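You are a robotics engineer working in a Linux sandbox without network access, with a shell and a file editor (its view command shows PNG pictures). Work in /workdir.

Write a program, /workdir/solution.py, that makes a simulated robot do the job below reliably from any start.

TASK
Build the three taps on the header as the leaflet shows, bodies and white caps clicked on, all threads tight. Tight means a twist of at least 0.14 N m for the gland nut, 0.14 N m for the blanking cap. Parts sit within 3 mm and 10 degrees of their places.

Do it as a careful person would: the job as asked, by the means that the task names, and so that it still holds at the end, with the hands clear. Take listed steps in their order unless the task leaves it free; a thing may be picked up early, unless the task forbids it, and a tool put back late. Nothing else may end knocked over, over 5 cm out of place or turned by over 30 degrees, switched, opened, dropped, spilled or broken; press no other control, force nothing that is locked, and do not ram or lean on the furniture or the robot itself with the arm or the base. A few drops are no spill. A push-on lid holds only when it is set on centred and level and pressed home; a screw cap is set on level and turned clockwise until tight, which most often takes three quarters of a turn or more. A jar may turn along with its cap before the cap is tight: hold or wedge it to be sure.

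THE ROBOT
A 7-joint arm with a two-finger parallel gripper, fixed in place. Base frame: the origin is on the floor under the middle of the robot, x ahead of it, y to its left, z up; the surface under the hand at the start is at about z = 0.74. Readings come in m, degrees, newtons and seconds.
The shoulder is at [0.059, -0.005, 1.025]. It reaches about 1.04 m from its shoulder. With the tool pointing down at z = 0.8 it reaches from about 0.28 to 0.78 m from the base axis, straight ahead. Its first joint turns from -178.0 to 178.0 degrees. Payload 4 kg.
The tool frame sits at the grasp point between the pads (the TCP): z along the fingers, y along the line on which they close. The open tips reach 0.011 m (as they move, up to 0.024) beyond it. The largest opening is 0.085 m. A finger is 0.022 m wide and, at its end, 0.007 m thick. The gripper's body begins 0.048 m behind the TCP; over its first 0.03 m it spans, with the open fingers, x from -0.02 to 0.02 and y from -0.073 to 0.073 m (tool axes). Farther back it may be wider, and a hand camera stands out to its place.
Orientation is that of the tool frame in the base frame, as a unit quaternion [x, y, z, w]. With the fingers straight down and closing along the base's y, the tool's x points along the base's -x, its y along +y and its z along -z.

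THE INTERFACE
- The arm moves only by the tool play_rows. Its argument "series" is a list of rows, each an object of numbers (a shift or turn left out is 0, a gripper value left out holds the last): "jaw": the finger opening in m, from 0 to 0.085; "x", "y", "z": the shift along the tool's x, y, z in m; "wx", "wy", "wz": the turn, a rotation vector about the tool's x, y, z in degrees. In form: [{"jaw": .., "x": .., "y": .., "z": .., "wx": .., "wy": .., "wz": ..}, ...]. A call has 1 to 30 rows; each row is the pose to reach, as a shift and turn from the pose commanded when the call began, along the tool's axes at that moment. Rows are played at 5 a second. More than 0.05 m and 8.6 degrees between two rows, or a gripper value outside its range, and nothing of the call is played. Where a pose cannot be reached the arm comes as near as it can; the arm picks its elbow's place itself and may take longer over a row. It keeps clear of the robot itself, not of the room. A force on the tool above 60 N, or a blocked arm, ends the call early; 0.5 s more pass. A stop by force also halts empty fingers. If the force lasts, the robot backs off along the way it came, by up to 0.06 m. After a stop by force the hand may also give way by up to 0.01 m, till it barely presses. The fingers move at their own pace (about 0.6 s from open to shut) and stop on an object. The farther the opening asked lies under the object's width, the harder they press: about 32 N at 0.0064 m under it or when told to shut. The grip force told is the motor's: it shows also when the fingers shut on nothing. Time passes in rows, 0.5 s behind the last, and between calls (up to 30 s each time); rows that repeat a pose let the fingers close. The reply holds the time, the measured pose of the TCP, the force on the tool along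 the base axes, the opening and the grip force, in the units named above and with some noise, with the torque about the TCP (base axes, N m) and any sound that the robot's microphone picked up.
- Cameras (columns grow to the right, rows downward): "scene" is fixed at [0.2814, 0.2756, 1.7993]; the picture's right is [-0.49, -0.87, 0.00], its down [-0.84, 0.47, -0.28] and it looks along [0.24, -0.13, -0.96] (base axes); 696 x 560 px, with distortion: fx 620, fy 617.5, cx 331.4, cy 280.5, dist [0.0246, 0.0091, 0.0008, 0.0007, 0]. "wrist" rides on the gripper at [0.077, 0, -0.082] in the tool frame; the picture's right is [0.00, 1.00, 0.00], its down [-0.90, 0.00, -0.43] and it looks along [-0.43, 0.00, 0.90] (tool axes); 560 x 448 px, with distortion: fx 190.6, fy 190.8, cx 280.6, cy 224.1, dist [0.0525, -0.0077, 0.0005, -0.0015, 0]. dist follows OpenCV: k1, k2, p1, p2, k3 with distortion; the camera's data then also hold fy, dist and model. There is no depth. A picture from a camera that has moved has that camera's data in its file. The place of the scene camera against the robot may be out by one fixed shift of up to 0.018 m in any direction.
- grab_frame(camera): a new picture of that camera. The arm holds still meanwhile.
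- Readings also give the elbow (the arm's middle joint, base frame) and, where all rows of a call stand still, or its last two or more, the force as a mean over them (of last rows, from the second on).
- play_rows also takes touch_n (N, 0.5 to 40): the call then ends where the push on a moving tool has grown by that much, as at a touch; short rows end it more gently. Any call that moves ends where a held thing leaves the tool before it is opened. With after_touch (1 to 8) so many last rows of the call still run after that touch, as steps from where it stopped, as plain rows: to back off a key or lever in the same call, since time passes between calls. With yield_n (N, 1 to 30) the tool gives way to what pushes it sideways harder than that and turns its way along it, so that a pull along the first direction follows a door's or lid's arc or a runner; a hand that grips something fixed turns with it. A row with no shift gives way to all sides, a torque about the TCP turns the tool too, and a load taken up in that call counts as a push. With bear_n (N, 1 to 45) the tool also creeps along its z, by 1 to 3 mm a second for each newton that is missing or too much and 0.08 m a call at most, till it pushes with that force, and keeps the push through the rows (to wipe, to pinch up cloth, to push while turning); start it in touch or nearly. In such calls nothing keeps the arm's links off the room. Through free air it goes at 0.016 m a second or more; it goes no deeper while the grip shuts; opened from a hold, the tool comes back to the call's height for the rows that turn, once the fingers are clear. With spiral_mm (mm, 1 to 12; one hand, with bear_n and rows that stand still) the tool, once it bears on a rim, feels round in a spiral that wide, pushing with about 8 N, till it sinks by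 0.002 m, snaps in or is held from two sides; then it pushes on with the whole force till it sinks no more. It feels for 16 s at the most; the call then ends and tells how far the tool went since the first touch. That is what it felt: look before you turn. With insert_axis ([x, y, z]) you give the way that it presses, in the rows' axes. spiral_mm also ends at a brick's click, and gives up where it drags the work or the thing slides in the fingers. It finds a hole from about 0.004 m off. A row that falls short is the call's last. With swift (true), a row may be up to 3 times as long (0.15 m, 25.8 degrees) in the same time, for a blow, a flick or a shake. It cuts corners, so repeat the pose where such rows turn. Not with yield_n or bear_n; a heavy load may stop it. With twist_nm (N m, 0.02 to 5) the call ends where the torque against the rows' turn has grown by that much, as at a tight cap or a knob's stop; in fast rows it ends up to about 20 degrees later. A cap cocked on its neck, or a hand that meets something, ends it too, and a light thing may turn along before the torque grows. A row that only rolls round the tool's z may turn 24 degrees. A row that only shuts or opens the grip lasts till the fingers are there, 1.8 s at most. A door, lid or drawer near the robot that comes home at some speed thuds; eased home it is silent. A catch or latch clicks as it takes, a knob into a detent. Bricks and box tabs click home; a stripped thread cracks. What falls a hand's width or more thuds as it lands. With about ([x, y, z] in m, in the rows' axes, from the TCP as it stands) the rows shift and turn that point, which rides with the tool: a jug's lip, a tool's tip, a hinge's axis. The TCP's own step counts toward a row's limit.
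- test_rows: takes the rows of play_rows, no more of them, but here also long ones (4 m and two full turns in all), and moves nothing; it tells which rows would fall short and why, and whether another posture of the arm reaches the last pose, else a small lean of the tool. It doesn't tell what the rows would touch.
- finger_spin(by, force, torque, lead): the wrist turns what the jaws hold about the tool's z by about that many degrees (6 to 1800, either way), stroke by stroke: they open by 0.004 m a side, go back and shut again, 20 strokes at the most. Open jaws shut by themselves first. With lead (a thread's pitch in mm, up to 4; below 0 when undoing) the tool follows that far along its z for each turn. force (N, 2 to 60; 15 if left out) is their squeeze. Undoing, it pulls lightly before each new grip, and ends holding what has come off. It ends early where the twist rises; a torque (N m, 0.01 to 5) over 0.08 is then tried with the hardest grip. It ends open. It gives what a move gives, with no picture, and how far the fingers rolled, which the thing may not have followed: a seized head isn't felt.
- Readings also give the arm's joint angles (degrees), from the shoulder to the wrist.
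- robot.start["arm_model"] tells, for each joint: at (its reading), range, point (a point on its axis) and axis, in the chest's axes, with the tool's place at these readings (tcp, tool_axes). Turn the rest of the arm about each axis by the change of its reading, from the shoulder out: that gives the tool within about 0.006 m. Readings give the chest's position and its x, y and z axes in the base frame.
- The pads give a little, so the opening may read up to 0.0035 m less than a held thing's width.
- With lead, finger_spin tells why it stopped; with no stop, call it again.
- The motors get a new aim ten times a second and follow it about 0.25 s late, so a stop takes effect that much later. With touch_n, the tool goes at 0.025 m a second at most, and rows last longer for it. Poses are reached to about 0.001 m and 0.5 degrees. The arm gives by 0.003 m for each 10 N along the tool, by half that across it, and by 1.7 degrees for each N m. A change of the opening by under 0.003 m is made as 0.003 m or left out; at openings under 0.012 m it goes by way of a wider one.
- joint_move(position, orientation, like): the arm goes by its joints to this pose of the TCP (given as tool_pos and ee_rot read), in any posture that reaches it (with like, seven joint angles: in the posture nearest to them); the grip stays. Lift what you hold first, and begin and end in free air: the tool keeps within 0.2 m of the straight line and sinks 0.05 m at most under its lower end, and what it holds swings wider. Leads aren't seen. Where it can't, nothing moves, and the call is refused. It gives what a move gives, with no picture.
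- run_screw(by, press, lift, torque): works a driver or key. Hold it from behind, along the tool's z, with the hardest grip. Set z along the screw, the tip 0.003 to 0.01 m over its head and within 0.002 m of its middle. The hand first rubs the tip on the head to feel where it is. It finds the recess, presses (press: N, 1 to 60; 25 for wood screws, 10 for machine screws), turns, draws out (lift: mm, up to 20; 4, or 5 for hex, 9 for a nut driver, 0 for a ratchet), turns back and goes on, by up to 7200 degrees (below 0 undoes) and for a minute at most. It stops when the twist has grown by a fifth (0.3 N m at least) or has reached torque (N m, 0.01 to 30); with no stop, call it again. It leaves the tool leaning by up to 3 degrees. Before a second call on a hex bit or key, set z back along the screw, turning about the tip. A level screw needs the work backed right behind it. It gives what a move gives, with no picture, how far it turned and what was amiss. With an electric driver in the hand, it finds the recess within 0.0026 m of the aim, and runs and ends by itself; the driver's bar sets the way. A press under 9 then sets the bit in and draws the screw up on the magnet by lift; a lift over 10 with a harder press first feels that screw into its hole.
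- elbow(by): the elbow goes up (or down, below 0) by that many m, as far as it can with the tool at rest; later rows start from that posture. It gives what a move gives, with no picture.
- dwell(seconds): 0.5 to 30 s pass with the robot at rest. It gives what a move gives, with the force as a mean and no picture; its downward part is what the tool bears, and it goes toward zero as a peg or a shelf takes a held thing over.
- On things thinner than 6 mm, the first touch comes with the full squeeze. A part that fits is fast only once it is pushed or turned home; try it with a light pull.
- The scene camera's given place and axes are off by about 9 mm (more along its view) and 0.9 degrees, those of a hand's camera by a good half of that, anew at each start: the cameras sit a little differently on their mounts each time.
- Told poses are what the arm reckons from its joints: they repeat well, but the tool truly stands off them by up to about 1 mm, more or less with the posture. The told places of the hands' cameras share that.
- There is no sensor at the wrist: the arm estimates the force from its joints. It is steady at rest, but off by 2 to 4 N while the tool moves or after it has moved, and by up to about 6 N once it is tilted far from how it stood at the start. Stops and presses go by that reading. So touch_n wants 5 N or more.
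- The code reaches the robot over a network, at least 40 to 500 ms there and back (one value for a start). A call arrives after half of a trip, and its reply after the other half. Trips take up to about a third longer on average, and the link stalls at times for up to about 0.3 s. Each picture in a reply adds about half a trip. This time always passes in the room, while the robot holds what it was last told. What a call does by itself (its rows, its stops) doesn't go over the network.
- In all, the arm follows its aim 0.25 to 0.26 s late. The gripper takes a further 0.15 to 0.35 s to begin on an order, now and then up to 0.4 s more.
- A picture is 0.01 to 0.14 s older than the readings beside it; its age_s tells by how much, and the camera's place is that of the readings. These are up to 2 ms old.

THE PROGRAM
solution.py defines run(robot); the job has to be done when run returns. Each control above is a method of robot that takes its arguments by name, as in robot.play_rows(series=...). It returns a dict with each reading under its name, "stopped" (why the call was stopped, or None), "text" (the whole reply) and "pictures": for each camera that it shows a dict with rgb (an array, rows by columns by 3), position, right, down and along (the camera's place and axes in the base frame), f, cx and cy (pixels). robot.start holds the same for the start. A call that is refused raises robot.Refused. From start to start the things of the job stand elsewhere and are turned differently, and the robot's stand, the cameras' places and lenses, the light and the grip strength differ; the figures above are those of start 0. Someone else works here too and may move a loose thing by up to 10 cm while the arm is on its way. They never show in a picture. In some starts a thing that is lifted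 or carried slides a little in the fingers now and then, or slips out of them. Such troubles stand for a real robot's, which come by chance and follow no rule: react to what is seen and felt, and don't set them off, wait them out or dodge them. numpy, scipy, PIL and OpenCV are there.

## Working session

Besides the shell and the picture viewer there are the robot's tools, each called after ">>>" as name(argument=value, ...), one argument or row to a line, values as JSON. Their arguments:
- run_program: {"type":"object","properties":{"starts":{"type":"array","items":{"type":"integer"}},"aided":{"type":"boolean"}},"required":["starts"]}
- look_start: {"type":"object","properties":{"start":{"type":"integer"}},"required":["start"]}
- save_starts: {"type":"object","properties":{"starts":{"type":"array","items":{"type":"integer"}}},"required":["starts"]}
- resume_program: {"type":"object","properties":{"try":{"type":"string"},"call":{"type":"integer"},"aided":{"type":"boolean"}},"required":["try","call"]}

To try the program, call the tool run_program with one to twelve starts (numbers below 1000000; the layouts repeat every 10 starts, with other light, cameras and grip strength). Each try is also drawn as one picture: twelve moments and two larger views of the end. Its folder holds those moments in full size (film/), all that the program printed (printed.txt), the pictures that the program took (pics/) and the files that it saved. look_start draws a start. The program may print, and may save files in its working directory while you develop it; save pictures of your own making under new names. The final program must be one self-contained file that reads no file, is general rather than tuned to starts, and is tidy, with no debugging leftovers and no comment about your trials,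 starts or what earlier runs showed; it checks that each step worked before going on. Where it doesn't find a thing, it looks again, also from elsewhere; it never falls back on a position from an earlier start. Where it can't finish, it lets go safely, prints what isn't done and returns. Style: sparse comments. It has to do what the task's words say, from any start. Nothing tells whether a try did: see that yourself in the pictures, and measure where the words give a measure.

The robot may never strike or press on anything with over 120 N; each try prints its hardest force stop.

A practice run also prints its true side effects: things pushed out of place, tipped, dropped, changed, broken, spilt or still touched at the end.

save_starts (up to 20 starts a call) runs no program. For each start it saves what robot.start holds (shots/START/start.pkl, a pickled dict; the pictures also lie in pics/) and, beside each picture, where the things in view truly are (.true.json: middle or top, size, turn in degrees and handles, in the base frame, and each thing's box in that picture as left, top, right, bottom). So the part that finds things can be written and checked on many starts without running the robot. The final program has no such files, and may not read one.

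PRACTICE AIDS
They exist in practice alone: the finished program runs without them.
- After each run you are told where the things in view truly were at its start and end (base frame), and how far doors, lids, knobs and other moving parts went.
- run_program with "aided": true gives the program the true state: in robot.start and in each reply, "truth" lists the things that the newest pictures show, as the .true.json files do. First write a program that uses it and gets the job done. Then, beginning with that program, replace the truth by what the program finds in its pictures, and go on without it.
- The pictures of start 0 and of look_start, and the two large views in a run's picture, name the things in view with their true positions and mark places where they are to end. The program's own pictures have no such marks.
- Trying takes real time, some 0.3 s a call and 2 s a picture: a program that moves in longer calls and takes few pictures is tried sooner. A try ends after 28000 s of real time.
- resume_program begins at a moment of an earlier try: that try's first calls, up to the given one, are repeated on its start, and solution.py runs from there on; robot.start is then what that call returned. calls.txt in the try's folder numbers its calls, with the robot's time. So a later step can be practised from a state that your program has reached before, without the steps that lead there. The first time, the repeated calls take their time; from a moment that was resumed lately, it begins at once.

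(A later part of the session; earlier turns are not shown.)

```bash
cd /workdir && cat src/c_job.py; cat dev/lg.py dev/sm
```

```text
from b_arm import *  # DEV
def note(*a, **k): pass  # DEV


# ---------------------------------------------------------------- the job

@dataclass(frozen=True)
class Step:
    kind: Kind
    outlet: int
    seat: float  # height of the part's foot over the outlet's top, when home
    entry: float  # height of the top of what it goes onto
    rest: float = 0  # how far short of home it comes to rest, before it is pushed or turned
    turn: float = 0

    @property
    def place(self):
        return frame(OUTLETS[self.outlet] + (0, 0, self.seat), self.turn)

    def __str__(self):
        return f"{self.kind.name} on the {('HOT', 'COLD', 'RINSE', 'spare')[self.outlet]} outlet"


TRAY_FLOOR = 4
REGRIP = 4  # the cost of setting a part down to grip it afresh
TAPS = range(3)
STEPS = ([Step(SEAL, i, -24, 0, 20) for i in TAPS] + [Step(BODY, i, -16, 0, 1.5, -90) for i in TAPS]
         + [Step(SPINDLE, i, 4, 34) for i in TAPS] + [Step(NUT, i, 23, 61, 6) for i in TAPS]
         + [Step(HANDLES[i], i, 39, 61) for i in TAPS] + [Step(CAP, i, 53, 61, 2) for i in TAPS]
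         + [Step(BLANK, 3, -16, 0, 8)])


@dataclass(eq=False)
class Part:
    kind: Kind
    pose: np.ndarray
    score: float

    @property
    def points(self):
        return moved(self.pose, self.kind.solid.points[::5])


@dataclass
class Grip:
    """A part's pose in the tool's frame, and the opening at which the pads meet it."""
    pose: np.ndarray
    width: float
    gap: float = 12

    @property
    def wide(self):
        return self.width + self.gap


def grips(kind):
    """The ways to hold a standing part, as (cost, grip)."""
    if kind in HANDLES or kind is SPINDLE:
        turns = range(0, 360, 90)
    else:
        turns = range(0, 360, 10)
    for turn in turns:
        by_wings = kind in HANDLES and turn % 180 != 0
        for lean in (0, 5, 10, 15, 20, 25, 30, 35, 40, 45, -5, -10, -15):
            for shift in (0, -3, 3, -6, 6) if kind is CAP or kind in HANDLES else (0,):
                sin, cos = np.sin(np.radians(abs(lean))), np.cos(np.radians(lean))
                width = 50 if by_wings else kind.width
                tool = hand((0, 0, kind.tips + 10 * cos + 11 * sin), turn, lean)
                tool = frame(moved(frame(yaw=turn), (shift, 0, 0))) @ tool
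                tool = tool @ frame((0, 12.4 * (kind is SEAL), 10 - tip(width)))
                cost = abs(lean) / 12 + 0.5 * (lean != 0) + abs(shift) / 3 + 2.5 * by_wings
                yield cost, Grip(inv(tool), width, 7 if kind is SEAL else 10)


def clutter(view, at, half, but=None):
    """Points on the sharp edges round a place: tray rims, pegs and other low things."""
    points = plane(at - half, at + half, TABLE + 13, 1)
    uv = view.pixels(points)
    free = view.clear().copy()
    for block in standing(but.kind).blocks if but else []:
        corners = view.pixels(moved(but.pose, np.vstack(block)))
        cv2.fillConvexPoly(free, cv2.convexHull(np.int32(corners.round())), 0)
    free = cv2.erode(view.sample(free, uv), np.ones((7, 7))) > 0.99
    shade = cv2.GaussianBlur(np.log(view.sample(view.rgb, uv).mean(2) + 10), (0, 0), 1)
    sharp = abs(shade - cv2.GaussianBlur(shade, (0, 0), 1.5)) * free
    labels = cv2.connectedComponents(np.uint8(sharp > 0.025))[1]
    large = np.bincount(labels.ravel(), sharp.ravel()) > 1.5
    return points[large[labels] & (labels > 0)][::5]


class Job:
    def __init__(self, robot):
        self.arm = Arm(robot)
        self.header = None
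        self.built = HEADER
        self.done = []
        self.loose = []
        self.doubted = []
        self.missed = []
        self.grip = None

    # ------------------------------------------------------------ getting about

    def obstacles(self, near, but=None):
        y, z = np.mgrid[-700:700:15, 0:250:15].reshape(2, -1)
        back = np.c_[BENCH[1, 0] - 50 + 0.6 * z, y, TABLE + z]
        points = np.vstack([back, moved(self.header, self.built.points[::4])]
                           + [part.points for part in self.loose if part is not but])
        return points[norm(points[:, :2] - near[:2], axis=1) < 200]

    def travel(self, goal, jaw=None, kind=None):
        """Up, across and down, with the fingers and what they hold over everything on the way."""
        arm = self.arm
        top = TABLE + 62
        if self.header is not None:
            points = moved(self.header, self.built.points[::10])
            way = np.linspace(arm.aim[:2, 3], goal[:2, 3], 30)
            top = points[norm(points[:, None, :2] - way, axis=2).min(1) < 120, 2].max(initial=top)
        hang = 25
        if kind is not None:
            hang = max(hang, *(pose[2, 3] - moved(pose @ self.grip.pose, kind.solid.points)[:, 2].min()
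                               for pose in (arm.aim, goal))) + 4
        height = top + hang + 6
        corners = [raised(pose, height - pose[2, 3]) for pose in (arm.aim, goal) if pose[2, 3] < height - 1]
        arm.move(*corners, goal, jaw=jaw, pace=40 if kind is None else 30)

    def look_down(self, at, clear=95):
        """A picture from straight above a place."""
        arm = self.arm
        obstacles = self.obstacles(at)
        options = []
        for heading in range(0, 360, 15):
            for lean in (0, 15, 30, 45):
                for more in (0, 40, 85):
                    pose = hand((0, 0, TABLE + clear + more), heading, lean)
                    pose[:2, 3] = at[:2] - (pose @ arm.mount)[:2, 3]
                    turn = abs(arm.roll(pose) - arm.roll(arm.aim))
                    options.append((arm.effort(pose) + turn / 200 + lean / 30 + more / 40, pose))
        pose = cheapest(options, lambda pose: crowding(pose, arm.opening, obstacles, 15))[1]
        if pose is None:
            raise Trouble('out of reach')
        self.travel(pose)
        return arm.look()

    # ------------------------------------------------------------ finding things

    def sweep(self, x=595):
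        views = []
        for y in np.linspace(-430, 430, 6) * (1 if self.arm.aim[1, 3] < 0 else -1):
            self.travel(hand((x, y, TABLE + 225), 0, 12), jaw=0)
            views.append(self.arm.look())
        return views

    def begin(self):
        views = self.sweep()
        score, header = find_header(views)
        if score < 0.4:
            views += self.sweep(450)
            score, header = find_header(views)
        if score < 0.3:
            raise Trouble('the header is nowhere to be seen')
        self.header = header
        middle = moved(header, (34, -20, -20))
        azimuth = self.arm.azimuth(middle)
        close = []
        for roll, lean, side in ((0, 30, 0), (0, -15, 0), (100, 0, 25), (125, 0, 0), (40, 0, 0), (-45, 0, 0),
                                 (-100, 0, -25), (-125, 0, 0), (-90, -25, 0), (-90, 30, 0)):
            pose = hand((0, 0, header[2, 3] + 55), azimuth + roll, lean, side)
            camera = pose @ self.arm.mount
            sight = camera[:3, :3] @ (0, -0.25, 1)
            sight = unit(sight) * 0.7 + (0, 0, -0.3)
            pose[:2, 3] = (middle - camera[:3, 3] - sight * (middle[2] - camera[2, 3]) / sight[2])[:2]
            self.travel(pose)
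            close.append(self.arm.look())
        self.header = calibrate(close + views, header, self.arm.mount)
        note('calibrated', job=self, views=close + views)
        if mean_support(close, HEADER, self.header) < 0.4:
            raise Trouble('the header could not be measured')
        self.take_stock(views)

    def take_stock(self, views):
        self.loose = []
        built = moved(self.header, self.built.points[::4])
        built = built[built[:, 2] > self.header[2, 3] - 30]
        for kind in [BODY, SEAL, BLANK, *HANDLES, SPINDLE, NUT, CAP]:
            wanted = sum(step.kind is kind for step in STEPS if step not in self.done)
            for score, pose in find(views, kind) if wanted else []:
                taken = np.vstack([built] + [part.points for part in self.loose if part.score > 0.7 * score])
                if score > self.least(kind) and norm(taken[:, :2] - pose[:2, 3], axis=1).min() > 6.5 \
                        and all(norm((part.pose - pose)[:2, 3]) > 12 for part in self.loose):
                    self.loose.append(Part(kind, pose, score))
        note('stock', job=self)

    @staticmethod
    def least(kind):
        return 0.1 if kind is SPINDLE else 0.3

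    def sight(self, kind):
        """A loose part of this kind, seen just now from above."""
        for attempt in range(6):
            parts = [part for part in self.loose if part.kind is kind]
            if parts:
                part = max(parts, key=lambda part: part.score
                           - sum(norm(part.pose[:2, 3] - at) < 10 for at in self.doubted))
                at = part.pose[:3, 3]
                view = self.look_down(at)
                found = [locate([view], kind, at)] + find([view], kind, (at[:2] - 40, at[:2] + 40), 2)
                note('sight', kind=kind, found=found)
                for score, pose in sorted(found, key=lambda one: -one[0]):
                    if score > self.least(kind) and norm(pose[:2, 3] - at[:2]) < 15:
                        part.pose = pose
                        return part, view
                self.doubted.append(at[:2])
            self.take_stock(self.sweep() + (self.sweep(450) if attempt else []))
        raise Trouble(f'no {kind.name} is to be seen')

    def measure_header(self):
        """Finds the header anew, in case it has been shifted."""
        views = [self.look_down(moved(self.header, at), 170) for at in ((-40, -25, 0), (110, -25, 0))]
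        header = fit(views, self.built, self.header, (5, 5, 0.01, 0.01, 0.01, 3), (5, 3, 2, 1.5, 1.5))
        if mean_support(views, self.built, header) < 0.3:
            raise Trouble('the header is not where it was')
        note('header', job=self, header=header, views=views)
        self.header = header

    # ------------------------------------------------------------ handling

    def placing(self, step, grip, obstacles):
        """The best turn of the part on its outlet for this grip, as (cost, place on the header)."""
        options = []
        for turn in range(0, 360, int(step.kind.period) or 15):
            place = step.place @ frame(yaw=turn)
            tool = self.header @ place @ inv(grip.pose)
            effort = self.arm.effort(raised(tool, step.entry - step.seat + 6))
            options.append((effort + abs(wrap(bearing(tool[:, 0]) - self.heading(step))) / 300, place))
        return cheapest(options, lambda place: 4 * crowding(self.header @ place @ inv(grip.pose), grip.wide, obstacles))

    def heading(self, step):
        """The way along the header that the camera best faces."""
        along = bearing(self.header[:, 0])
        roll = wrap(along - self.arm.azimuth(moved(self.header, OUTLETS[step.outlet])))
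        return along + 180 * (abs(roll) > 125)

    def over(self, step, tips, opening):
        """The hand upright over an outlet, its fingertips that far above the foot of the seated part."""
        at = moved(self.header, OUTLETS[step.outlet] + (0, 0, step.seat + tips + tip(opening)))
        return hand(at, self.heading(step))

    def neighbours(self, step):
        axis = moved(self.header, OUTLETS[step.outlet])
        points = self.obstacles(axis)
        return points[norm(points[:, :2] - axis[:2], axis=1) > 27]

    def plan_grip(self, step, part, view):
        arm = self.arm
        obstacles = self.obstacles(part.pose[:, 3], part)
        edges = clutter(view, part.pose[:3, 3], 60, part)
        neighbours = self.neighbours(step)
        options = []
        for cost, grip in grips(part.kind):
            tool = part.pose @ inv(grip.pose)
            cost += 3 * sum(norm((tool - bad)[:3, 3]) < 4 and tool[:3, 1] @ bad[:3, 1] > 0.95 for bad in self.missed)
            options.append((cost + arm.effort(raised(tool, 25)) + abs(arm.roll(tool) - arm.roll(arm.aim)) / 400, grip))

        def extra(grip):
            tool = part.pose @ inv(grip.pose)
            return (4 * crowding(tool, grip.wide, obstacles) + crowding(tool, grip.wide, edges, 3)
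                    + min(self.placing(step, grip, neighbours)[0], REGRIP))

        cost, grip = cheapest(options, extra)
        if grip is None:
            raise Trouble('out of reach')
        note('plan', cost=cost, grip=grip, part=part, obstacles=edges)
        return grip

    def pick(self, step):
        arm, kind = self.arm, step.kind
        part, above = self.sight(kind)
        views = [above]
        grip = self.plan_grip(step, part, above)
        tool = part.pose @ inv(grip.pose)
        low = raised(tool, kind.height - kind.tips + 8)
        high = raised(low, max(TABLE + 85 - low[2, 3], 5))
        if norm((low @ arm.mount - above.camera)[:2, 3]) < 50:
            self.travel(frame(np.r_[-70 * unit(tool[:2, 0]), 10]) @ high)
            views.append(arm.look())
        self.travel(high, jaw=grip.wide)
        if arm.feel(low, pace=5):
            raise Trouble('something is in the way of the hand')
        arm.move(low)
        views.append(arm.look())
        part.pose = fit(views, standing(kind), part.pose, (5, 5, 3, 0.01, 0.01, 5 if kind.period > 90 else 0.01))
        score = likeness(views[-1:], kind, part.pose)
        note('pick', part=part, score=score, views=views)
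        if score < 0.6 * self.least(kind):
            raise Trouble(f'the {kind.name} is no longer there')
        for floor in self.header[2, 3] - OUTLET_HEIGHT + np.array([0, TRAY_FLOOR]):
            if abs(part.pose[2, 3] - floor) < 1.6:
                part.pose = fit(views, standing(kind), raised(part.pose, floor - part.pose[2, 3]),
                                (2, 2, 0.01, 0.01, 0.01, 0.01), (1.5,))
        tool = part.pose @ inv(grip.pose)
        arm.move(raised(tool, kind.height - kind.tips + 4))
        self.missed.append(tool)
        if arm.feel(tool, pace=3) and arm.pose[2, 3] > tool[2, 3] + 2:
            raise Trouble('something is in the way of the fingers')
        arm.jaw(max(grip.width - 7, 0))
        if kind is SPINDLE and 1 < arm.opening - grip.width < 3:
            arm.jaw(grip.wide)
            arm.move(frame(part.pose[:3, 3], -40 * np.sign(arm.roll(tool))) @ frame(-part.pose[:3, 3]) @ tool)
            arm.jaw(0)
        note('gripped', arm=arm)
        if abs(arm.opening - grip.width) > (1 if kind is SPINDLE else 2.5):
            raise Trouble(f'the fingers missed the {kind.name}')
        self.missed.pop()
        self.grip = grip
        self.loose.remove(part)
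        arm.lift(20, pace=5)

    def holding(self):
        return self.grip is not None and self.arm.opening > self.grip.width - 3.5

    def set_down(self, kind):
        """Stands the held part on a free patch of the bench, within easy reach."""
        arm, grip = self.arm, self.grip
        near = np.array([470, np.clip(arm.aim[1, 3], -300, 300), TABLE])
        self.travel(hand(near + (-90, 0, 220), 0, 10), kind=kind)
        view = arm.look()
        things = np.vstack([self.obstacles(near), clutter(view, near, 260)])
        spots = plane(near - (70, 160, 0), near + (100, 161, 0), TABLE, 15).reshape(-1, 3)
        seen = view.sample(view.clear(), view.pixels(spots[:, None] + ring(45, 0))).min(1) > 0
        room = norm(spots[:, None, :2] - things[:, :2], axis=2).min(1, initial=80) * seen
        spot = spots[np.argmax(room - norm(spots - near, axis=1) / 20)]
        obstacles = self.obstacles(spot)
        tools = [frame(spot, yaw) @ inv(grip.pose) for yaw in range(0, 360, 15)]
        tool = cheapest([(arm.effort(raised(tool, 40)) + abs(arm.roll(tool)) / 300, tool) for tool in tools],
                        lambda tool: 4 * crowding(tool, grip.wide, obstacles))[1]
        self.travel(raised(tool, 35), kind=kind)
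        arm.feel(raised(tool, -6), pace=3)
        self.loose.append(Part(kind, frame(spot, bearing((tool @ grip.pose)[:, 0])), 1))
        note('set down', arm=arm, room=room.max())
        self.release(kind)

    def release(self, kind):
        self.arm.jaw(self.grip.wide if self.grip else kind.width + 10)
        self.grip = None
        self.arm.lift(kind.height - kind.tips + 15)

    def offer(self, step):
        """Brings the held part down on its outlet as far as it goes freely."""
        arm, kind, grip = self.arm, step.kind, self.grip
        cost, place = self.placing(step, grip, self.neighbours(step))
        if cost > REGRIP:
            raise Trouble('it has to be gripped another way')
        clear = step.entry - step.seat
        self.travel(raised(self.header @ place @ inv(grip.pose), clear + 14), kind=kind)
        view = arm.look()
        before = self.header, grip.pose
        header = fit([view], self.built, self.header, (3, 3, 0.01, 0.01, 0.01, 1))
        held = view.tool @ grip.pose
        about = frame(moved(view.tool, (0, 0, 17)), bearing(view.tool[:, 0]))
        held = fit([view], kind.solid, held, (1, 0.3, 0.3, 0.2, 0.5, 2 if kind.period > 90 else 0.01), about=about)
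        grip.pose = inv(view.tool) @ held
        note('hover', job=self, before=before, view=view, kind=kind, header=header)
        home = self.header @ place @ inv(grip.pose)
        for dx, dy in ((0, 0), (0.8, 0), (-0.8, 0), (0, 0.8), (0, -0.8), (1.6, 0), (-1.6, 0)):
            tool = frame(about[:3, :3] @ (dx, dy, 0)) @ home
            arm.move(raised(tool, clear + 3), pace=8)
            arm.feel(raised(tool, step.rest - 5), pace=2.5)
            short = arm.pose[2, 3] - home[2, 3] - step.rest
            note('touch', arm=arm, short=short, tool=tool)
            if short < 2.5:
                return self.release(kind)
            arm.lift(home[2, 3] + clear + 3 - arm.pose[2, 3])
        raise Trouble('it does not go on')

    def inspect(self, step):
        """How far the part on an outlet stands above its seat, and how far it is turned."""
        kind = step.kind
        self.travel(self.over(step, max(step.entry - step.seat, step.rest) + kind.height + 4, 45), jaw=45)
        views = [self.arm.look()]
        home = self.header @ step.place
        poses = [raised(home, gap) for gap in np.arange(-1, step.entry - step.seat + 2, 0.5)]
        pose = max(poses, key=lambda pose: likeness(views, kind, pose, kind.solid))
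        if kind.period > 90:
            pose = best_turn(views, kind.solid, pose, range(-44, 45, 2))
        pose = fit(views, kind.solid, pose, (0.1, 0.1, 2, 0.01, 0.01, 3 if kind.period > 90 else 0.01), (1.5, 1.5))
        score = likeness(views, kind, pose, kind.solid)
        gap, turn = pose[2, 3] - home[2, 3], bearing((inv(home) @ pose)[:, 0])
        note('inspect', job=self, step=step, pose=pose, score=score, gap=gap, turn=turn, view=views[0])
        return (gap, turn) if score > 0.1 else (None, None)

    def press(self, step, opening, start, force):
        """Pushes the part down with the fingertips; how far short of home they stop."""
        arm, top = self.arm, step.kind.height
        home = self.over(step, top, opening)
        arm.move(raised(home, start + 4), jaw=opening)
        arm.feel(raised(home, -1 - 0.4 * force), force, pace=1.5 if start < 10 else 3)
        short = arm.pose[2, 3] - home[2, 3]
        note('click', arm=arm, short=short)
        arm.lift(start + 12)
        return short

    def straighten(self, step, gap, turn):
        kind = step.kind
        tool = self.over(step, gap + kind.tips, kind.width)
        self.arm.move(tool @ frame(yaw=-turn), jaw=kind.width + 10, pace=5)
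        self.arm.jaw(max(kind.width - 7, 0))
        self.arm.play(self.arm.path([tool], 1))
        self.release(kind)

    def screw(self, step):
        arm, kind = self.arm, step.kind
        top = self.over(step, step.rest + kind.tips + 1, kind.width)[:3, 3]
        if kind is NUT:
            start, stroke = hand(top, arm.azimuth(top) + 120), 240
        else:
            start, stroke = hand(top, self.heading(step) + 40), 80
        wide, firm = kind.width + 9, kind.width - 6.5
        arm.move(raised(start, 25), jaw=wide)
        if arm.feel(start):
            raise Trouble('something is in the way of the fingers')
        arm.jaw(firm)
        if abs(arm.opening - kind.width) > 2.5:
            raise Trouble(f'the {kind.name} is not there')
        sunk = 0
        for _ in range(int((step.rest * 180 + 900) / stroke)):
            lead = np.clip(step.rest + 1 - sunk, 0, stroke / 180)
            start, first = arm.aim, bearing(start[:, 0])
            poses = [start @ frame((0, 0, lead * turn / stroke), turn) for turn in range(8, stroke + 1, 8)]
            stiff = arm.play(poses, twist_nm=0.3)
            note('stroke', arm=arm, stiff=stiff)
            if (stiff or not lead) and self.tighten():
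                return self.release(kind)
            sunk += lead
            back = (first - bearing(arm.aim[:, 0]) + 20) % 360 - 20
            poses = [arm.aim @ frame(yaw=-turn) for turn in np.linspace(0, back, int(back / 23) + 2)]
            start = hand(top - (0, 0, sunk), first)
            arm.play(poses + [start] * 4, [(0, wide), (len(poses) + 2, firm)])
        raise Trouble('it does not get tight')

    def tighten(self):
        """Turns on by degrees; True once the thread stands up to well over the twist asked for."""
        arm = self.arm
        for _ in range(5):
            arm.play([arm.aim @ frame(yaw=turn) for turn in (1, 2, 3, 3)])
            note('tighten', arm=arm)
            if arm.reply['moment'][2] > 0.36:
                return True
        return False

    def secure(self, step):
        kind = step.kind
        gap, turn = self.inspect(step)
        if kind is SEAL and (gap is None or gap > 2):
            self.press(step, 27, 24, 7)
            gap, turn = self.inspect(step)
        if gap is None:
            raise Trouble('it is not on its outlet')
        for _ in range(2):
            if abs(turn) > 5:
                self.straighten(step, gap, turn)
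                gap, turn = self.inspect(step)
        if kind in (BODY, CAP):
            for force in (24, 34):
                if 'snap' not in self.arm.heard:
                    self.press(step, 0, 4, force)
            if 'snap' not in self.arm.heard:
                raise Trouble('it does not click')
        if kind in (NUT, BLANK):
            self.screw(step)
        if step.rest and kind is not SEAL:
            gap, turn = self.inspect(step)

    def work(self):
        self.begin()
        for step in STEPS:
            note('step', step=step, arm=self.arm)
            for _ in range(4):
                try:
                    self.pick(step)
                    self.arm.heard = ''
                    self.offer(step)
                    break
                except Trouble as trouble:
                    print(f'{step}: {trouble}')
                    note('trouble', job=self)
                    if self.holding():
                        self.set_down(step.kind)
                    else:
                        self.release(step.kind)
            else:
                raise Trouble('gave up')
            self.secure(step)
            self.done.append(step)
            self.built = self.built.joined(step.kind.solid, step.place)
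            if step.outlet == 2:
                self.measure_header()


def run(robot):
    job = Job(robot)
    try:
        job.work()
    except Trouble as trouble:
        print('Stopped:', trouble)
        job.arm.jaw(min(job.arm.opening + 10, 85))
    job.arm.lift(60)
import sys,time,glob,pickle; sys.path.insert(0,'/workdir/src')
from c_job import *
from vw import grid,bright
np.set_printoptions(precision=1,suppress=True,linewidth=200)
def six(T): return np.r_[T[:3, 3], Rotation.from_matrix(T[:3, :3]).as_rotvec(degrees=True)]
KINDS={k.name:k for k in [SEAL,BODY,SPINDLE,NUT,CAP,BLANK]+HANDLES}
def P(o):
    T=frame(1000*np.array(o['tool_pos'])); T[:3,:3]=Rotation.from_quat(o['ee_rot']).as_matrix(); return T
class Run:
    def __init__(s,n,st='*'):
        s.dir=glob.glob(f'/workdir/runs/{int(n):03d}_start{st}')[0]
        s.log,s.notes=pickle.load(open(glob.glob(s.dir+'/**/log.pkl',recursive=True)[0],'rb'))
        c=[d for w,i,d in s.notes if w=='calibrated']
        s.mount=c[0]['mount'] if c else frame((77, 0, -82), pitch=-25.475) @ frame(yaw=90); s.header=c[0]['header'] if c else None
        s.pics=[i+1 for i,l in enumerate(s.log) if l[0]=='grab_frame']
    def view(s,n):
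        pic=dict(s.log[n-1][2]['pictures']['wrist']); pic['rgb']=cv2.imdecode(pic['rgb'],1)
        o=[l[2] for l in s.log[:n] if l[2].get('tool_pos') is not None][-1]
        v=View(pic,P(o),o['opening']*1000,s.mount); v.truth=s.log[n-1][2].get('truth'); v.n=n; return v
    def last(s,n,k): return [s.view(i) for i in [i for i in s.pics if i<=n][-k:]]
    def get(s,what,kind=''): return [(i,d) for w,i,d in s.notes if w==what and kind in d.get('kind','')]
def face(v,at,half,n=300,draw=(),txt='',g=.6,pts=None):
    at=np.array(at,float); c=v.camera[:3,3]; d=unit(at-c); r=unit(-v.camera[:3,0]+d*(v.camera[:3,0]@d)); dn=np.cross(d,r)
    q=(np.arange(n)-(n-1)/2)/n*2*half
    uv=v.pixels(at+q[None,:,None]*r+q[:,None,None]*dn); im=bright(np.clip(v.sample(v.rgb,uv,cv2.INTER_CUBIC),0,999),g).copy()
    def dots(X,col):
        X=X-c; X=X*(((at-c)@d)/(X@d))[:,None]+c-at
        for u in np.c_[X@r,X@dn]/(2*half)*n+(n-1)/2: cv2.circle(im,tuple(int(a) for a in np.clip(u*16,-1e6,1e6)),6,col,-1,cv2.LINE_AA,4)
    for (so,po),col in zip(draw,[(255,0,255),(0,255,255),(255,255,0)]): dots(moved(po,v.outline(so,po)[0]),col)
    if pts is not None: dots(pts,(255,0,0))
    cv2.putText(im,f'{v.n} {txt}',(3,12),0,.42,(0,255,0)); return im
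#!/bin/sh
for d in /workdir/runs/$1_*; do echo "#### $d"; grep -v '^$' $d/printed.txt | awk '/calibrated/{print;next} /^  step/{last=$0;next} /^[^ ]|STOP|^  File|Error|set down|heard: [^s]/{if(last!=""){print last; last=""} print} END{print "LAST", last}' | cut -c1-${2:-200}; done
```

```bash
cd /workdir && ls . src dev && cat src/build && cat src/a_vision.py
```

```text
.:
__pycache__
dev
pics
runs
shots
solution.py
src
start0
v

dev:
base0.py
base1.py
e1.py
e2.py
e3.py
e4.py
e5.py
e6.py
e7.py
e8.py
e9.py
g1.pkl
geo.py
geo2.py
geo3.py
lg.py
pr
sm
t1.py
vw.py

src:
a_vision.py
b_arm.py
build
c_job.py
z_dev.py
#!/bin/sh
cd /workdir/src
cat a_vision.py b_arm.py c_job.py z_dev.py "$@" | grep -v '# DEV$' > ../solution.py; python -m py_compile ../solution.py
"""Builds the three taps on the header. Lengths are in mm and angles in degrees."""
from dataclasses import dataclass
from functools import cached_property

import cv2
import numpy as np
from numpy.linalg import inv, norm
from scipy.spatial.transform import Rotation

TABLE = 740.0
BENCH = np.array([[330.0, -660.0], [880.0, 740.0]])


class Trouble(Exception):
    """A step did not work, and may be tried again."""


# ---------------------------------------------------------------- geometry

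def frame(at=(0, 0, 0), yaw=0.0, pitch=0.0, roll=0.0):
    pose = np.eye(4)
    pose[:3, :3] = Rotation.from_euler('ZYX', [yaw, pitch, roll], degrees=True).as_matrix()
    pose[:3, 3] = at
    return pose


def hand(at, heading, lean=0.0, side=0.0):
    """Fingers down, camera towards the heading; with a lean the fingers point that way too."""
    return frame(at, heading, -lean, 180 + side)


def nudge(six):
    pose = frame(six[:3])
    pose[:3, :3] = Rotation.from_rotvec(six[3:], degrees=True).as_matrix()
    return pose


def raised(pose, by):
    return frame((0, 0, by)) @ pose


def moved(pose, points):
    return np.asarray(points, float) @ pose[:3, :3].T + pose[:3, 3]


def unit(v):
    return v / (norm(v, axis=-1, keepdims=True) + 1e-12)


def bearing(v):
    return np.degrees(np.arctan2(v[1], v[0]))


def wrap(angle, period=360):
    return (angle + period / 2) % period - period / 2


def ring(radius, z, n=32):
    a = np.arange(n) * 2 * np.pi / n
    return np.c_[radius * np.cos(a), radius * np.sin(a), np.full(n, z)]


def oblong(x, y, z):
    return np.array([[-x, -y, z], [x, -y, z], [x, y, z], [-x, y, z]], float)


def drum(radius, low, high):
    return ring(radius, low), ring(radius, high)


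def rod(radius, a, b):
    way = np.subtract(b, a)
    pose = frame(a, pitch=bearing(way[[2, 0]]))
    return tuple(moved(pose, loop) for loop in drum(radius, 0, norm(way)))


class Solid:
    """Convex blocks, each between two anticlockwise loops, and flat marks (holes, labels) on them."""

    def __init__(self, blocks, marks=()):
        self.blocks, self.marks = list(blocks), list(marks)
        self.planes, edges = [], []
        for low, high in self.blocks:
            side = unit(np.cross(np.roll(low, -1, 0) - low, high - low))
            under, over = -self.normal(low), self.normal(high)
            normals = np.vstack([side, under, over])
            self.planes.append((normals, (normals * np.vstack([low, low[0], high[0]])).sum(1)))
            edges += zip(low, np.roll(low, -1, 0), side, [under] * len(low))
            edges += zip(high, np.roll(high, -1, 0), side, [over] * len(low))
            edges += zip(low, high, side, np.roll(side, 1, 0))
        for loop in self.marks:
            up = [self.normal(loop)] * len(loop)
            edges += zip(loop, np.roll(loop, -1, 0), up, up)
        samples = []
        for a, b, left, right in edges:
            n = max(1, round(norm(b - a) / 1.5))
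            samples += [(a + (b - a) * (i + 0.5) / n, unit(b - a), left, right) for i in range(n)]
        self.points, self.tangents, self.left, self.right = np.array(samples).transpose(1, 0, 2)
        bend = (self.left * self.right).sum(1)
        self.smooth = (bend > 0.6) & (bend < 0.9999)

    @staticmethod
    def normal(loop):
        return unit(np.cross(loop, np.roll(loop, -1, 0)).sum(0))

    def joined(self, other, pose):
        blocks = [(moved(pose, low), moved(pose, high)) for low, high in other.blocks]
        return Solid(self.blocks + blocks, self.marks + [moved(pose, loop) for loop in other.marks])

    def hides(self, points, eye):
        hidden = np.zeros(len(points), bool)
        for normals, offsets in self.planes:
            rate = (eye - points) @ normals.T + 1e-9
            meet = (offsets - 0.1 - points @ normals.T) / rate
            hidden |= np.where(rate < 0, meet, 0).max(1, initial=0) < np.where(rate > 0, meet, 1).min(1)
        return hidden

    def outline(self, eye):
        """The edge points that show from the eye, and their tangents."""
        left = ((eye - self.points) * self.left).sum(1) > 0
        right = ((eye - self.points) * self.right).sum(1) > 0
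        shown = np.flatnonzero(np.where(self.smooth, left != right, left | right))
        shown = shown[~self.hides(self.points[shown], eye)]
        return self.points[shown], self.tangents[shown]


# ---------------------------------------------------------------- the parts

@dataclass(frozen=True, eq=False)
class Kind:
    name: str
    solid: Solid
    height: float
    width: float  # where it is gripped
    tips: float  # height of the fingertips over its foot
    period: float  # turn after which it looks the same; 0 if round
    hue: float | None
    rings: tuple  # radii of the round edges of its top
    skin: np.ndarray  # points that show its colour


def handle_kind(colour, hue):
    wing = [(8.5, -4.6), (22.5, -3.2), (24.3, -2.2), (25, 0), (24.3, 2.2), (22.5, 3.2), (8.5, 4.6)]
    wings = np.c_[np.vstack([wing, np.negative(wing)]), np.zeros(14)]
    solid = Solid([(oblong(8.5, 8.5, 0), oblong(8.5, 8.5, 14)), (wings, wings + (0, 0, 13.5))],
                  [oblong(3.1, 3.1, 14)])
    skin = np.array([(s * x, 0, 13) for s in (-1, 1) for x in range(6, 23, 2)])
    return Kind(colour + ' handle', solid, 14, 17, 3, 180, hue, (), skin)


SEAL = Kind('seal', Solid([drum(18, 0, 8)], [ring(12.9, 8)]), 8, 11, 4, 0, 142, (18, 12.9), ring(15.5, 7))
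BODY = Kind('body', Solid([drum(17.5, 0, 38), drum(13.5, 38, 50), rod(7.5, (0, 0, 24), (46, 0, 24)),
                           rod(7.5, (49, 0, 23), (53, 0, 5))], [ring(7.4, 50)]),
            50, 27, 39, 360, None, (13.5, 7.4), ring(10.4, 50))
SPINDLE = Kind('spindle', Solid([drum(7, 0, 30), drum(3.75, 30, 33), drum(2.4, 47, 57),
                                 (oblong(2.75, 2.75, 33), oblong(2.75, 2.75, 47))]),
               57, 5.5, 34.5, 90, 42, (), np.array([(0, 0, z) for z in range(18, 55, 2)]))
SOCKETED = Solid([drum(11, 0, 10), drum(7, 8, 28.7), drum(3.4, 28.7, 45.5), drum(2.4, 45.5, 55.5)])
NUT = Kind('gland nut', Solid([drum(18.2, 0, 16)], [ring(4.27, 16)]),
           16, 36, 3, 0, None, (18.2, 4.27), ring(11, 16))
CAP = Kind('white cap', Solid([drum(8.6, 0, 12), (ring(8.6, 12), ring(6.5, 14))]),
           14, 17, 3, 0, None, (8.4,), ring(4, 14))
BLANK = Kind('blanking cap', Solid([drum(17.7, 0, 22)]), 22, 35.5, 10, 0, 44, (17.7,), ring(11, 22))
HANDLES = [handle_kind('red', 0), handle_kind('blue', 222), handle_kind('orange', 22)]

OUTLETS = np.array([(x, 0, 0) for x in (-76, 0, 76, 144)], float)
OUTLET_HEIGHT = 70
LABELS = OUTLETS[:3] + (0, -62, -59.5)
HEADER = Solid([tuple(loop + at for loop in drum(12.5, -24, -1)) for at in OUTLETS],
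               [ring(7.75, 0) + at for at in OUTLETS] + [oblong(27.75, 8.8, 0) + at for at in LABELS])


# ---------------------------------------------------------------- seeing

def tip(opening):
    """How far the fingertips stand beyond the TCP."""
    return 11 + 57.15 * (np.sqrt(1 - (opening / 114.3 - 0.103) ** 2) - 0.767)


class View:
    """A picture of the wrist camera, with the tool pose that it was taken at."""

    def __init__(self, picture, tool, opening, mount):
        rgb = cv2.GaussianBlur(picture['rgb'].astype(np.float32), (0, 0), 0.6)
        lit = rgb[rgb.sum(2) >= np.median(rgb.sum(2))] + 1
        self.rgb = rgb / np.median(lit / lit.mean(1, keepdims=True), 0)
        self.focal = np.array([picture['f'], picture.get('fy', picture['f'])])
        self.centre = np.array([picture['cx'], picture['cy']])
        self.dist = picture.get('dist', np.zeros(5))
        self.tool, self.opening, self.mount = tool, opening, mount
        self.mask = self.masked_for = None

    @property
    def camera(self):
        return self.tool @ self.mount

    def pixels(self, points, camera=None):
        local = moved(inv(self.camera if camera is None else camera), points)
        x, y = (local[..., i] / np.maximum(local[..., 2], 1) for i in (0, 1))
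        k1, k2, p1, p2, k3 = self.dist
        r2 = np.minimum(x * x + y * y, 5)
        gain = 1 + r2 * (k1 + r2 * (k2 + r2 * k3)) + 2 * p1 * y.clip(-3, 3) + 2 * p2 * x.clip(-3, 3)
        return np.stack([x * gain + p2 * r2, y * gain + p1 * r2], -1) * self.focal + self.centre

    @staticmethod
    def sample(image, uv, how=cv2.INTER_LINEAR):
        flat = uv.astype(np.float32).reshape(len(uv), -1, 2)
        return cv2.remap(image, flat, None, how).reshape(uv.shape[:-1] + image.shape[2:])

    def clear(self):
        """1 where the gripper does not hide the room."""
        if not np.array_equal(self.masked_for, self.mount):
            self.mask, self.masked_for = self.draw_mask(), self.mount.copy()
        return self.mask

    def draw_mask(self):
        y, z = self.opening / 2, tip(self.opening)
        pieces = ([(11.5, y - 0.5, z + 0.5), (11.5, y + 8, z + 0.5), (11.5, y - 0.5, z - 39), (11, y + 20, z - 39),
                   (9, y + 15, z - 5)],
                  [(20, y + 2, z - 38), (20, y + 14, z - 38), (14, y + 32, z - 44), (20, 3, -75), (20, 73, -70)],
                  [(20, -1, -46), (20, 80, -46), (60, -1, -70), (60, 80, -70)])
        mask = np.zeros(self.rgb.shape[:2], np.float32)
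        mask[4:-4, 4:-4] = 1
        for piece in pieces:
            for side in (-1, 1):
                corners = np.vstack([np.multiply(piece, (s, side, 1)) for s in (-1, 1)])
                cv2.fillConvexPoly(mask, cv2.convexHull(np.int32(self.pixels(corners, self.mount).round())), 0)
        return mask

    @cached_property
    def grain(self):
        return float(np.median(norm(self.rgb[:240, 2:] - self.rgb[:240, :-2], axis=2))) / 2

    @cached_property
    def edges(self):
        return edge_field(self.rgb, self.grain)

    def outline(self, solid, pose):
        """Edge points of the solid in its own frame, their pixels, and the edges' normals there."""
        points, tangents = solid.outline(moved(inv(pose), self.camera[:3, 3]))
        uv = self.pixels(moved(pose, points))
        along = unit(self.pixels(moved(pose, points + 0.1 * tangents)) - uv)
        shown = self.sample(self.clear(), uv) > 0.99
        return points[shown], uv[shown], along[shown, ::-1] * (-1, 1)

    def nearest_edges(self, uv, across, reach):
        steps = np.arange(-reach - 1, reach + 1.01, 0.25)
        line = uv[:, None] + across[:, None] * steps[:, None]
        along = across[:, None, ::-1] * (-1, 1)
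        profile = sum(self.sample(self.rgb, line + k * along, cv2.INTER_CUBIC) for k in (-1, 0, 1)) / 3
        slope = norm(profile[:, 4:] - profile[:, :-4], axis=2)
        before, here, after, steps = slope[:, :-2], slope[:, 1:-1], slope[:, 2:], steps[3:-3]
        merit = here * (here >= before) * (here > after) * np.exp(-0.5 * (steps / reach) ** 2)
        best = np.arange(len(uv)), merit.argmax(1)
        fine = 0.125 * (before - after)[best] / np.minimum((before + after - 2 * here)[best], -1e-6)
        weight = np.clip((merit[best] / self.grain - 1.5) / 5, 0, 1)
        return uv + across * (steps[best[1]] + fine.clip(-0.25, 0.25))[:, None], weight


def edge_field(rgb, grain):
    """Edge direction as a doubled angle, with a length near 1 on any edge that is clear of the grain."""
    gy, gx = np.gradient(rgb, axis=(0, 1))
    xx, yy, xy = (gx * gx).sum(2), (gy * gy).sum(2), (gx * gy).sum(2)
    power = xx + yy
    scale = (power + cv2.dilate(power, np.ones((3, 3)))) / 2 + (2 * grain + 0.02 * rgb.mean(2)) ** 2
    return np.dstack([xx - yy, 2 * xy]) / scale[..., None]


def hue_of(rgb):
    r, g, b = np.moveaxis(rgb, -1, 0)
    return np.degrees(np.arctan2(np.sqrt(3) * (g - b), 2 * r - g - b))


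def colour_match(rgb, hue):
    vivid = np.clip((np.ptp(rgb, axis=-1) / (rgb.max(-1) + 20) - 0.15) / 0.2, 0, 1)
    if hue is None:
        return 1 - vivid ** 2
    return vivid * np.exp(-(wrap(hue_of(rgb) - hue) / (12 if hue < 60 else 28)) ** 4)


def support(view, solid, pose):
    """How well the picture's edges bear out the solid at this pose, and on how many points."""
    _, uv, across = view.outline(solid, pose)
    if len(uv) < 10:
        return 0.0, 0
    doubled = np.c_[across[:, 0] ** 2 - across[:, 1] ** 2, 2 * across.prod(1)]
    return float((view.sample(view.edges, uv) * doubled).sum(1).mean()), len(uv)


def mean_support(views, solid, pose):
    values, counts = np.array([support(view, solid, pose) for view in views]).T
    return values @ counts / (counts.sum() + 1)


def adjust(matches, pose, slack, scale, about=None, mount_slack=None, x=None):
    """Robust least squares for a pose, and for the camera's mount if that has slack."""
    about = pose if about is None else about
    rest = inv(about) @ pose
    slack = np.r_[slack, [] if mount_slack is None else mount_slack]
    x = np.zeros(len(slack)) if x is None else x
    weights = np.concatenate([match[4] for match in matches])

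    def misses(x):
        placed = about @ nudge(x[:6]) @ rest
        shift = nudge(x[6:]) if len(x) > 6 else np.eye(4)
        return np.concatenate([((view.pixels(moved(placed, points), view.camera @ shift) - uv) * across).sum(1)
                               for view, points, uv, across, _ in matches])

    miss = misses(x)
    slopes = np.array([(misses(x + step) - miss) / 0.001 for step in 0.001 * np.eye(len(x))])
    for _ in range(6):
        weighted = slopes * weights / (1 + (miss / scale) ** 2)
        x = x - np.linalg.solve(weighted @ slopes.T + np.diag(slack ** -2.0), weighted @ miss + x / slack ** 2)
        miss = misses(x)
    return x


def edge_matches(views, solid, pose, reach):
    matches = []
    for view in views:
        points, uv, across = view.outline(solid, pose)
        if len(uv):
            found, weight = view.nearest_edges(uv, across, reach)
            matches.append((view, points, found, across, weight))
    return matches


def fit(views, solid, pose, slack, reaches=(4, 2.5, 1.5, 1.5), about=None):
    """Draws the solid onto the edges in the views; slack is its freedom along and about the axes of `about`."""
    about = pose if about is None else about
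    x, fitted = None, pose
    for reach in reaches:
        matches = edge_matches(views, solid, fitted, reach)
        if matches:
            x = adjust(matches, pose, slack, reach / 3, about, x=x)
            fitted = about @ nudge(x) @ inv(about) @ pose
    return fitted


def plane(low, high, z, step):
    x, y = np.meshgrid(np.arange(low[0], high[0], step), np.arange(low[1], high[1], step))
    return np.dstack([x, y, np.full(x.shape, z)])


def overlay(views, points, measure, margin):
    """Mean of measure(rgb, view) on a level grid over the views, the steep ones counting most."""
    total, weights = 0, 1e-3
    for view in views:
        uv = view.pixels(points)
        weight = cv2.erode(view.sample(view.clear(), uv), np.ones((margin, margin)))
        if weight.any():
            weight = weight * unit(view.camera[:3, 3] - points)[..., 2] ** 4
            total, weights = total + weight * measure(view.sample(view.rgb, uv), view), weights + weight
    return np.float32(total / weights + np.zeros(points.shape[:2]))


def ring_response(rgb, grain, radii):
    n = int(max(radii)) + 2
    y, x = np.mgrid[-n:n + 1, -n:n + 1]
    r2 = x * x + y * y + 1e-6
    bands = [np.exp(-((np.sqrt(r2) - radius) / 0.7) ** 2) for radius in radii]
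    band = np.mean([b / b.sum() for b in bands], 0)
    field = edge_field(rgb, grain)
    return (cv2.filter2D(field[..., 0], -1, band * (x * x - y * y) / r2)
            + cv2.filter2D(field[..., 1], -1, band * 2 * x * y / r2))


def peaks(response, spacing, count):
    rows, columns = np.nonzero((response == cv2.dilate(response, np.ones((spacing, spacing)))) & (response > 0.1))
    order = np.argsort(-response[rows, columns])[:count]
    return rows[order], columns[order]


def find_header(views):
    """A rough pose from the three labels and the four bores, and how well they match."""
    step = 2
    tops, plate = (plane(*BENCH, TABLE + OUTLET_HEIGHT + z, step) for z in (0, LABELS[0, 2]))
    bores = overlay(views, tops, lambda rgb, view: cv2.dilate(
        ring_response(rgb, view.grain, (7.75 / step, 12.5 / step)), np.ones((7, 7))), 21)
    clues = [(cv2.blur(bores, (5, 5)), at) for at in OUTLETS]
    for kind, at in zip(HANDLES, LABELS):
        clues.append((cv2.blur(overlay(views, plate, lambda rgb, _: colour_match(rgb, kind.hue), 21), (9, 9)), at))
    best = 0, np.eye(4)
    for yaw in range(-180, 180, 2):
        turn = frame(yaw=yaw)
        score = sum(np.roll(clue, -np.int32((moved(turn, at) / step).round())[1::-1], (0, 1)) for clue, at in clues)
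        if score.max() / len(clues) > best[0]:
            best = score.max() / len(clues), frame(tops.reshape(-1, 3)[score.argmax()], yaw)
    return best


def landmark_matches(views, header):
    """The bores and labels, each sought on its own near where it should show."""
    patch = plane((-55, -40), (56, 41), 0, 1)
    radius = norm(patch[26:-26, 41:-41], axis=2)
    bore = np.float32((radius < 12) - 1.8 * (radius < 7.75))
    label = np.pad(np.ones((17, 55), np.float32), 6)
    marks = [(at, bore, None) for at in OUTLETS] + [(at, label, kind.hue) for at, kind in zip(LABELS, HANDLES)]
    matches = []
    for view in views:
        clear = view.clear()
        for at, template, hue in marks:
            uv = view.pixels(moved(header, patch + at))
            rgb = view.sample(view.rgb, uv)
            image = rgb.mean(2) if hue is None else colour_match(rgb, hue)
            score = cv2.matchTemplate(np.float32(image), template, cv2.TM_CCOEFF_NORMED)
            _, top, _, (column, row) = cv2.minMaxLoc(score)
            rows, columns = template.shape
            if top > 0.6 and view.sample(clear, uv[row:row + rows, column:column + columns]).min() > 0:
                found = uv[row + rows // 2, column + columns // 2]
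                matches.append((view, np.array([at, at]), found, np.eye(2), np.ones(2)))
    return matches


def calibrate(views, header, mount):
    """Finds the header and corrects the camera's mount, which all views share, in place."""
    for reach in (12, 6, 3, 2, 1.5, 1.5, 1.5):
        matches = landmark_matches(views, header) if reach > 3 else edge_matches(views, HEADER, header, reach)
        if len(matches) < 3:
            raise Trouble('the header does not show')
        x = adjust(matches, header, (20, 20, 2, 0.001, 0.001, 5), reach / 3, mount_slack=(8, 8, 8, 1, 1, 1))
        header, mount[:] = header @ nudge(x[:6]), mount @ nudge(x[6:])
    return header


def likeness(views, kind, pose, solid=None):
    """0 to 1: how much the views look like this part at this pose, by its edges and its colour."""
    tints, lighter = [], []
    for view in views:
        uv = view.pixels(moved(pose, kind.skin))
        shown = view.sample(view.clear(), uv) > 0.99
        if shown.mean() > 0.5:
            rgb = view.sample(view.rgb, uv[shown])
            around = view.sample(view.rgb, view.pixels(pose[:3, 3] + ring(kind.width / 2 + 14, 0)))
            tints.append(colour_match(rgb, kind.hue).mean())
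            lighter.append(np.median(rgb) / (np.median(around) + 1))
    if not tints:
        return 0.0
    white = np.clip((max(lighter) - 1) / 0.25, 0, 1) if kind is CAP else 1
    return mean_support(views, solid or standing(kind), pose) * min(1, 1.5 * np.mean(tints)) * white


def standing(kind):
    return SOCKETED if kind is SPINDLE else kind.solid


def best_turn(views, solid, pose, turns):
    return max((pose @ frame(yaw=turn) for turn in turns), key=lambda turned: mean_support(views, solid, turned))


def locate(views, kind, at):
    """The likeness and pose of a part that stands within a few mm of this place."""
    solid = standing(kind)
    views = sorted(views, key=lambda view: norm(view.camera[:3, 3] - at))
    views = [view for view in views if support(view, solid, frame(at))[1]][:3]
    if not views:
        return 0.0, frame(at)
    pose, slack = frame(at), (5, 5, 2, 0.01, 0.01)
    if kind in HANDLES:
        starts = [fit(views, solid, frame(at, yaw), (*slack, 20)) for yaw in range(0, 180, 15)]
        pose = max(starts, key=lambda start: mean_support(views, solid, start))
    if kind is BODY:
        pose = fit(views, solid, pose, (*slack, 0.01))
        if mean_support(views, solid, pose) > 0.15:
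            pose = best_turn(views, solid, pose, range(0, 360, 3))
    pose = fit(views, solid, pose, (*slack, 5 if kind.period > 90 else 0.01))
    return likeness(views, kind, pose), pose


def find(views, kind, area=BENCH, count=8):
    """Standing parts of a kind, as (likeness, pose), the best first."""
    step = 1.25
    top = kind.skin[:, 2].mean()
    points = plane(*area, TABLE + 2 + top, step)

    def measure(rgb, view):
        if not kind.rings:
            return cv2.GaussianBlur(colour_match(rgb, kind.hue), (0, 0), (9 if kind in HANDLES else 4) / step)
        tint = cv2.GaussianBlur(colour_match(rgb, kind.hue), (0, 0), 0.7 * kind.rings[0] / step)
        tint = np.minimum(5 * tint, 1) if kind.hue else tint
        return tint * ring_response(rgb, view.grain, np.divide(kind.rings, step))

    places = points[peaks(overlay(views, points, measure, 15), 15, count)] - (0, 0, top)
    found = []
    for score, pose in sorted((locate(views, kind, at) for at in places), key=lambda found: -found[0]):
        if all(norm(pose[:2, 3] - other[:2, 3]) > 15 for _, other in found):
            found.append((score, pose))
    return found
```

```bash
cd /workdir && grep -v '^$' runs/014_start31/printed.txt | cut -c1-220; grep -v '^$' runs/014_start30/printed.txt | cut -c1-220 | head -20; cat runs/014_start30/calls.txt | cut -c1-200 | tail -8
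```

```text
  calibrated header [589.9 202.5 810.3   0.   -0.  -90. ] mount [-3.04, -5.23, 2.49, 0.17, 0.3, 0.19] sup 0.71 spread [0.09, 0.13, 0.18]
  stock bod0.68(725,586) bod0.61(572,591) bod0.55(650,372) sea0.78(525,452) sea0.77(525,532) sea0.75(525,372) bla0.76(622,460) red0.55(702,56) blu0.57(757,-121) ora0.52(639,-105) spi0.42(520,-109) spi0.40(520,-29) spi0.3
  step =========== seal on the HOT outlet t=49 #33
  sight #35 0.83[524.9 452.4 744.1] 0.83[524.9 452.4 743.7]
  plan cost 0.0 psi -50 lean -0 w 11 crowd 0.2
  pick #39 0.75 [524.8 452.4 744.6   0.   -0.    0. ] TRUE[525. 452. 748.] y-90.0 t0
  gripped t=80 #42 p=[515.1 444.3 772.6] psi=-50 F=[-0.1  0.2 -1.2] Mz=0.06 op=10.2 gf=21.8 
  hover #45 psi -80 dH [0.1 0.1 0. ] 0.69 dG [-0.8  0.2  0.1  0.1  0.1  0. ] 0.54 mid [590.2 278.8 828.9] TRUE[590. 278. 830.] y-121.0 t2
  touch t=88 #47 p=[577.1 275.7 834.5] psi=-80 F=[0.6 0.5 0.9] Mz=-0.05 op=10.2 gf=22.3  short=-0.04 off [-0.5  0.2]
  inspect #51 0.48 gap -1.6 turn 0.0 TRUE[590. 277. 790.] y-129.0 t0
  step =========== seal on the COLD outlet t=92 #51
  sight #53 0.85[524.8 532.3 744.1] 0.84[524.8 532.3 743.8]
  plan cost 0.0 psi -20 lean -0 w 11 crowd 0.0
  pick #57 0.70 [524.8 532.2 744.2   0.    0.    0. ] TRUE[525. 532. 748.] y-90.0 t0
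  gripped t=105 #60 p=[520.6 520.1 772.5] psi=-20 F=[-0.1 -0.6  0.1] Mz=0.02 op=10.9 gf=23.4 
  hover #63 psi -80 dH [-0.1  0.3 -0.1] 0.65 dG [-0.5  0.1  0.1  0.1  0.1  0. ] 0.56 mid [589.5 203.1 829.3] TRUE[590. 202. 830.] y-150.0 t3
  touch t=114 #65 p=[577.2 200.  834.6] psi=-80 F=[ 0.2  0.  -2.7] Mz=0.23 op=10.9 gf=22.8  short=0.09 off [-0.5  0.2]
  inspect #69 0.46 gap -0.2 turn 0.0 TRUE[589. 202. 790.] y-138.0 t0
  step =========== seal on the RINSE outlet t=118 #69
  sight #71 0.84[525.  372.5 744. ] 0.83[525.  372.5 743.7]
  plan cost 0.0 psi -70 lean -0 w 11 crowd 0.6
  pick #75 0.72 [524.8 372.4 743.9   0.   -0.   -0. ] TRUE[525. 372. 748.] y-90.0 t0
  gripped t=130 #78 p=[513.1 368.  772.6] psi=-70 F=[ 0.5 -0.3  0.5] Mz=-0.04 op=9.3 gf=27.3 
  hover #81 psi -85 dH [ 0.4  0.2 -0.1] 0.59 dG [-0.5  0.2  0.1  0.1  0.1  0. ] 0.60 mid [590.6 127.  828.6] TRUE[591. 127. 829.] y-104.0 t2
  touch t=138 #83 p=[577.5 125.3 836.3] psi=-85 F=[-2.4 -0.2  2.3] Mz=0.14 op=9.3 gf=26.6  short=1.77 off [0.1 0.4]
  inspect #87 0.46 gap -0.7 turn 0.0 TRUE[589. 126. 790.] y-90.0 t0
  header #91 [589.9 202.4 810.3   0.   -0.  -90.1] d [ 0.1  0.  -0.1] 0.70
  step =========== body on the HOT outlet t=146 #91
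  sight #93 0.63[724.6 585.3 743.6] 0.63[724.6 585.3 743.5] 0.07[754.1 567.5 745.9]
  plan cost 3.7 psi 43 lean 35 w 27 crowd 0.0
  pick #99 0.57 [724.7 585.3 744.1   0.    0.  -96.4] TRUE[722. 564. 769.] y-7.0 t0
  gripped t=162 #102 p=[718.9 579.8 809. ] psi=44 F=[-0.9 -0.9 -0.3] Mz=0.1 op=25.9 gf=29.1 
  hover #105 psi -40 dH [-0.5 -0.2  0.1] 0.64 dG [-0.1 -0.  -0.1  0.  -0.1 -0.6] 0.58 mid [589.1 279.  849.5] TRUE[569. 279. 850.] y-90.0 t1
  touch t=171 #107 p=[583.9 283.3 860.3] psi=-39 F=[-2.  -1.   1.9] Mz=0.2 op=25.9 gf=28.9  short=-0.48 off [-0.2  0. ]
  inspect #111 0.56 gap 0.7 turn -37.5 TRUE[569. 278. 820.] y-90.0 t0
  inspect #118 0.53 gap 1.5 turn -36.7 TRUE[573. 266. 820.] y-52.0 t0
  inspect #125 0.56 gap 0.8 turn -37.4 TRUE[584. 258. 820.] y-16.0 t0
  click t=202 #127 p=[591.6 278.9 869.1] psi=-90 F=[-0.3 -1.6 15.9] Mz=0.12 op=0.0 gf=20.7  short=0.78
  click t=209 #130 p=[590.5 278.4 867.9] psi=-90 F=[-5.1 -1.7 20.6] Mz=0.11 op=0.0 gf=28.0  short=-0.42
Stopped: it does not click
Stopped: the arm fell short of its aim
Traceback (most recent call last):
  File "solution.py", line 1196, in run
    try: _run(Proxy(robot))
         ~~~~^^^^^^^^^^^^^^
  File "solution.py", line 1135, in run
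    job.arm.lift(60)
    ~~~~~~~~~~~~^^^^
  File "solution.py", line 594, in lift
    self.move(raised(self.aim, by), pace=pace)
    ~~~~~~~~~^^^^^^^^^^^^^^^^^^^^^^^^^^^^^^^^^
  File "solution.py", line 579, in move
    self.play(poses + poses[-1:] * 2, [] if jaw is None else [(0, jaw)])
    ~~~~~~~~~^^^^^^^^^^^^^^^^^^^^^^^^^^^^^^^^^^^^^^^^^^^^^^^^^^^^^^^^^^^
  File "solution.py", line 532, in play
    raise Trouble(why)
<run_path>.Trouble: the arm fell short of its aim
7 12.2 s grab_frame
8 14.4 s play_rows
9 14.5 s grab_frame
10 16.8 s play_rows
11 17.0 s grab_frame
12 18.4 s play_rows
13 20.1 s play_rows
14 21.3 s play_rows
```

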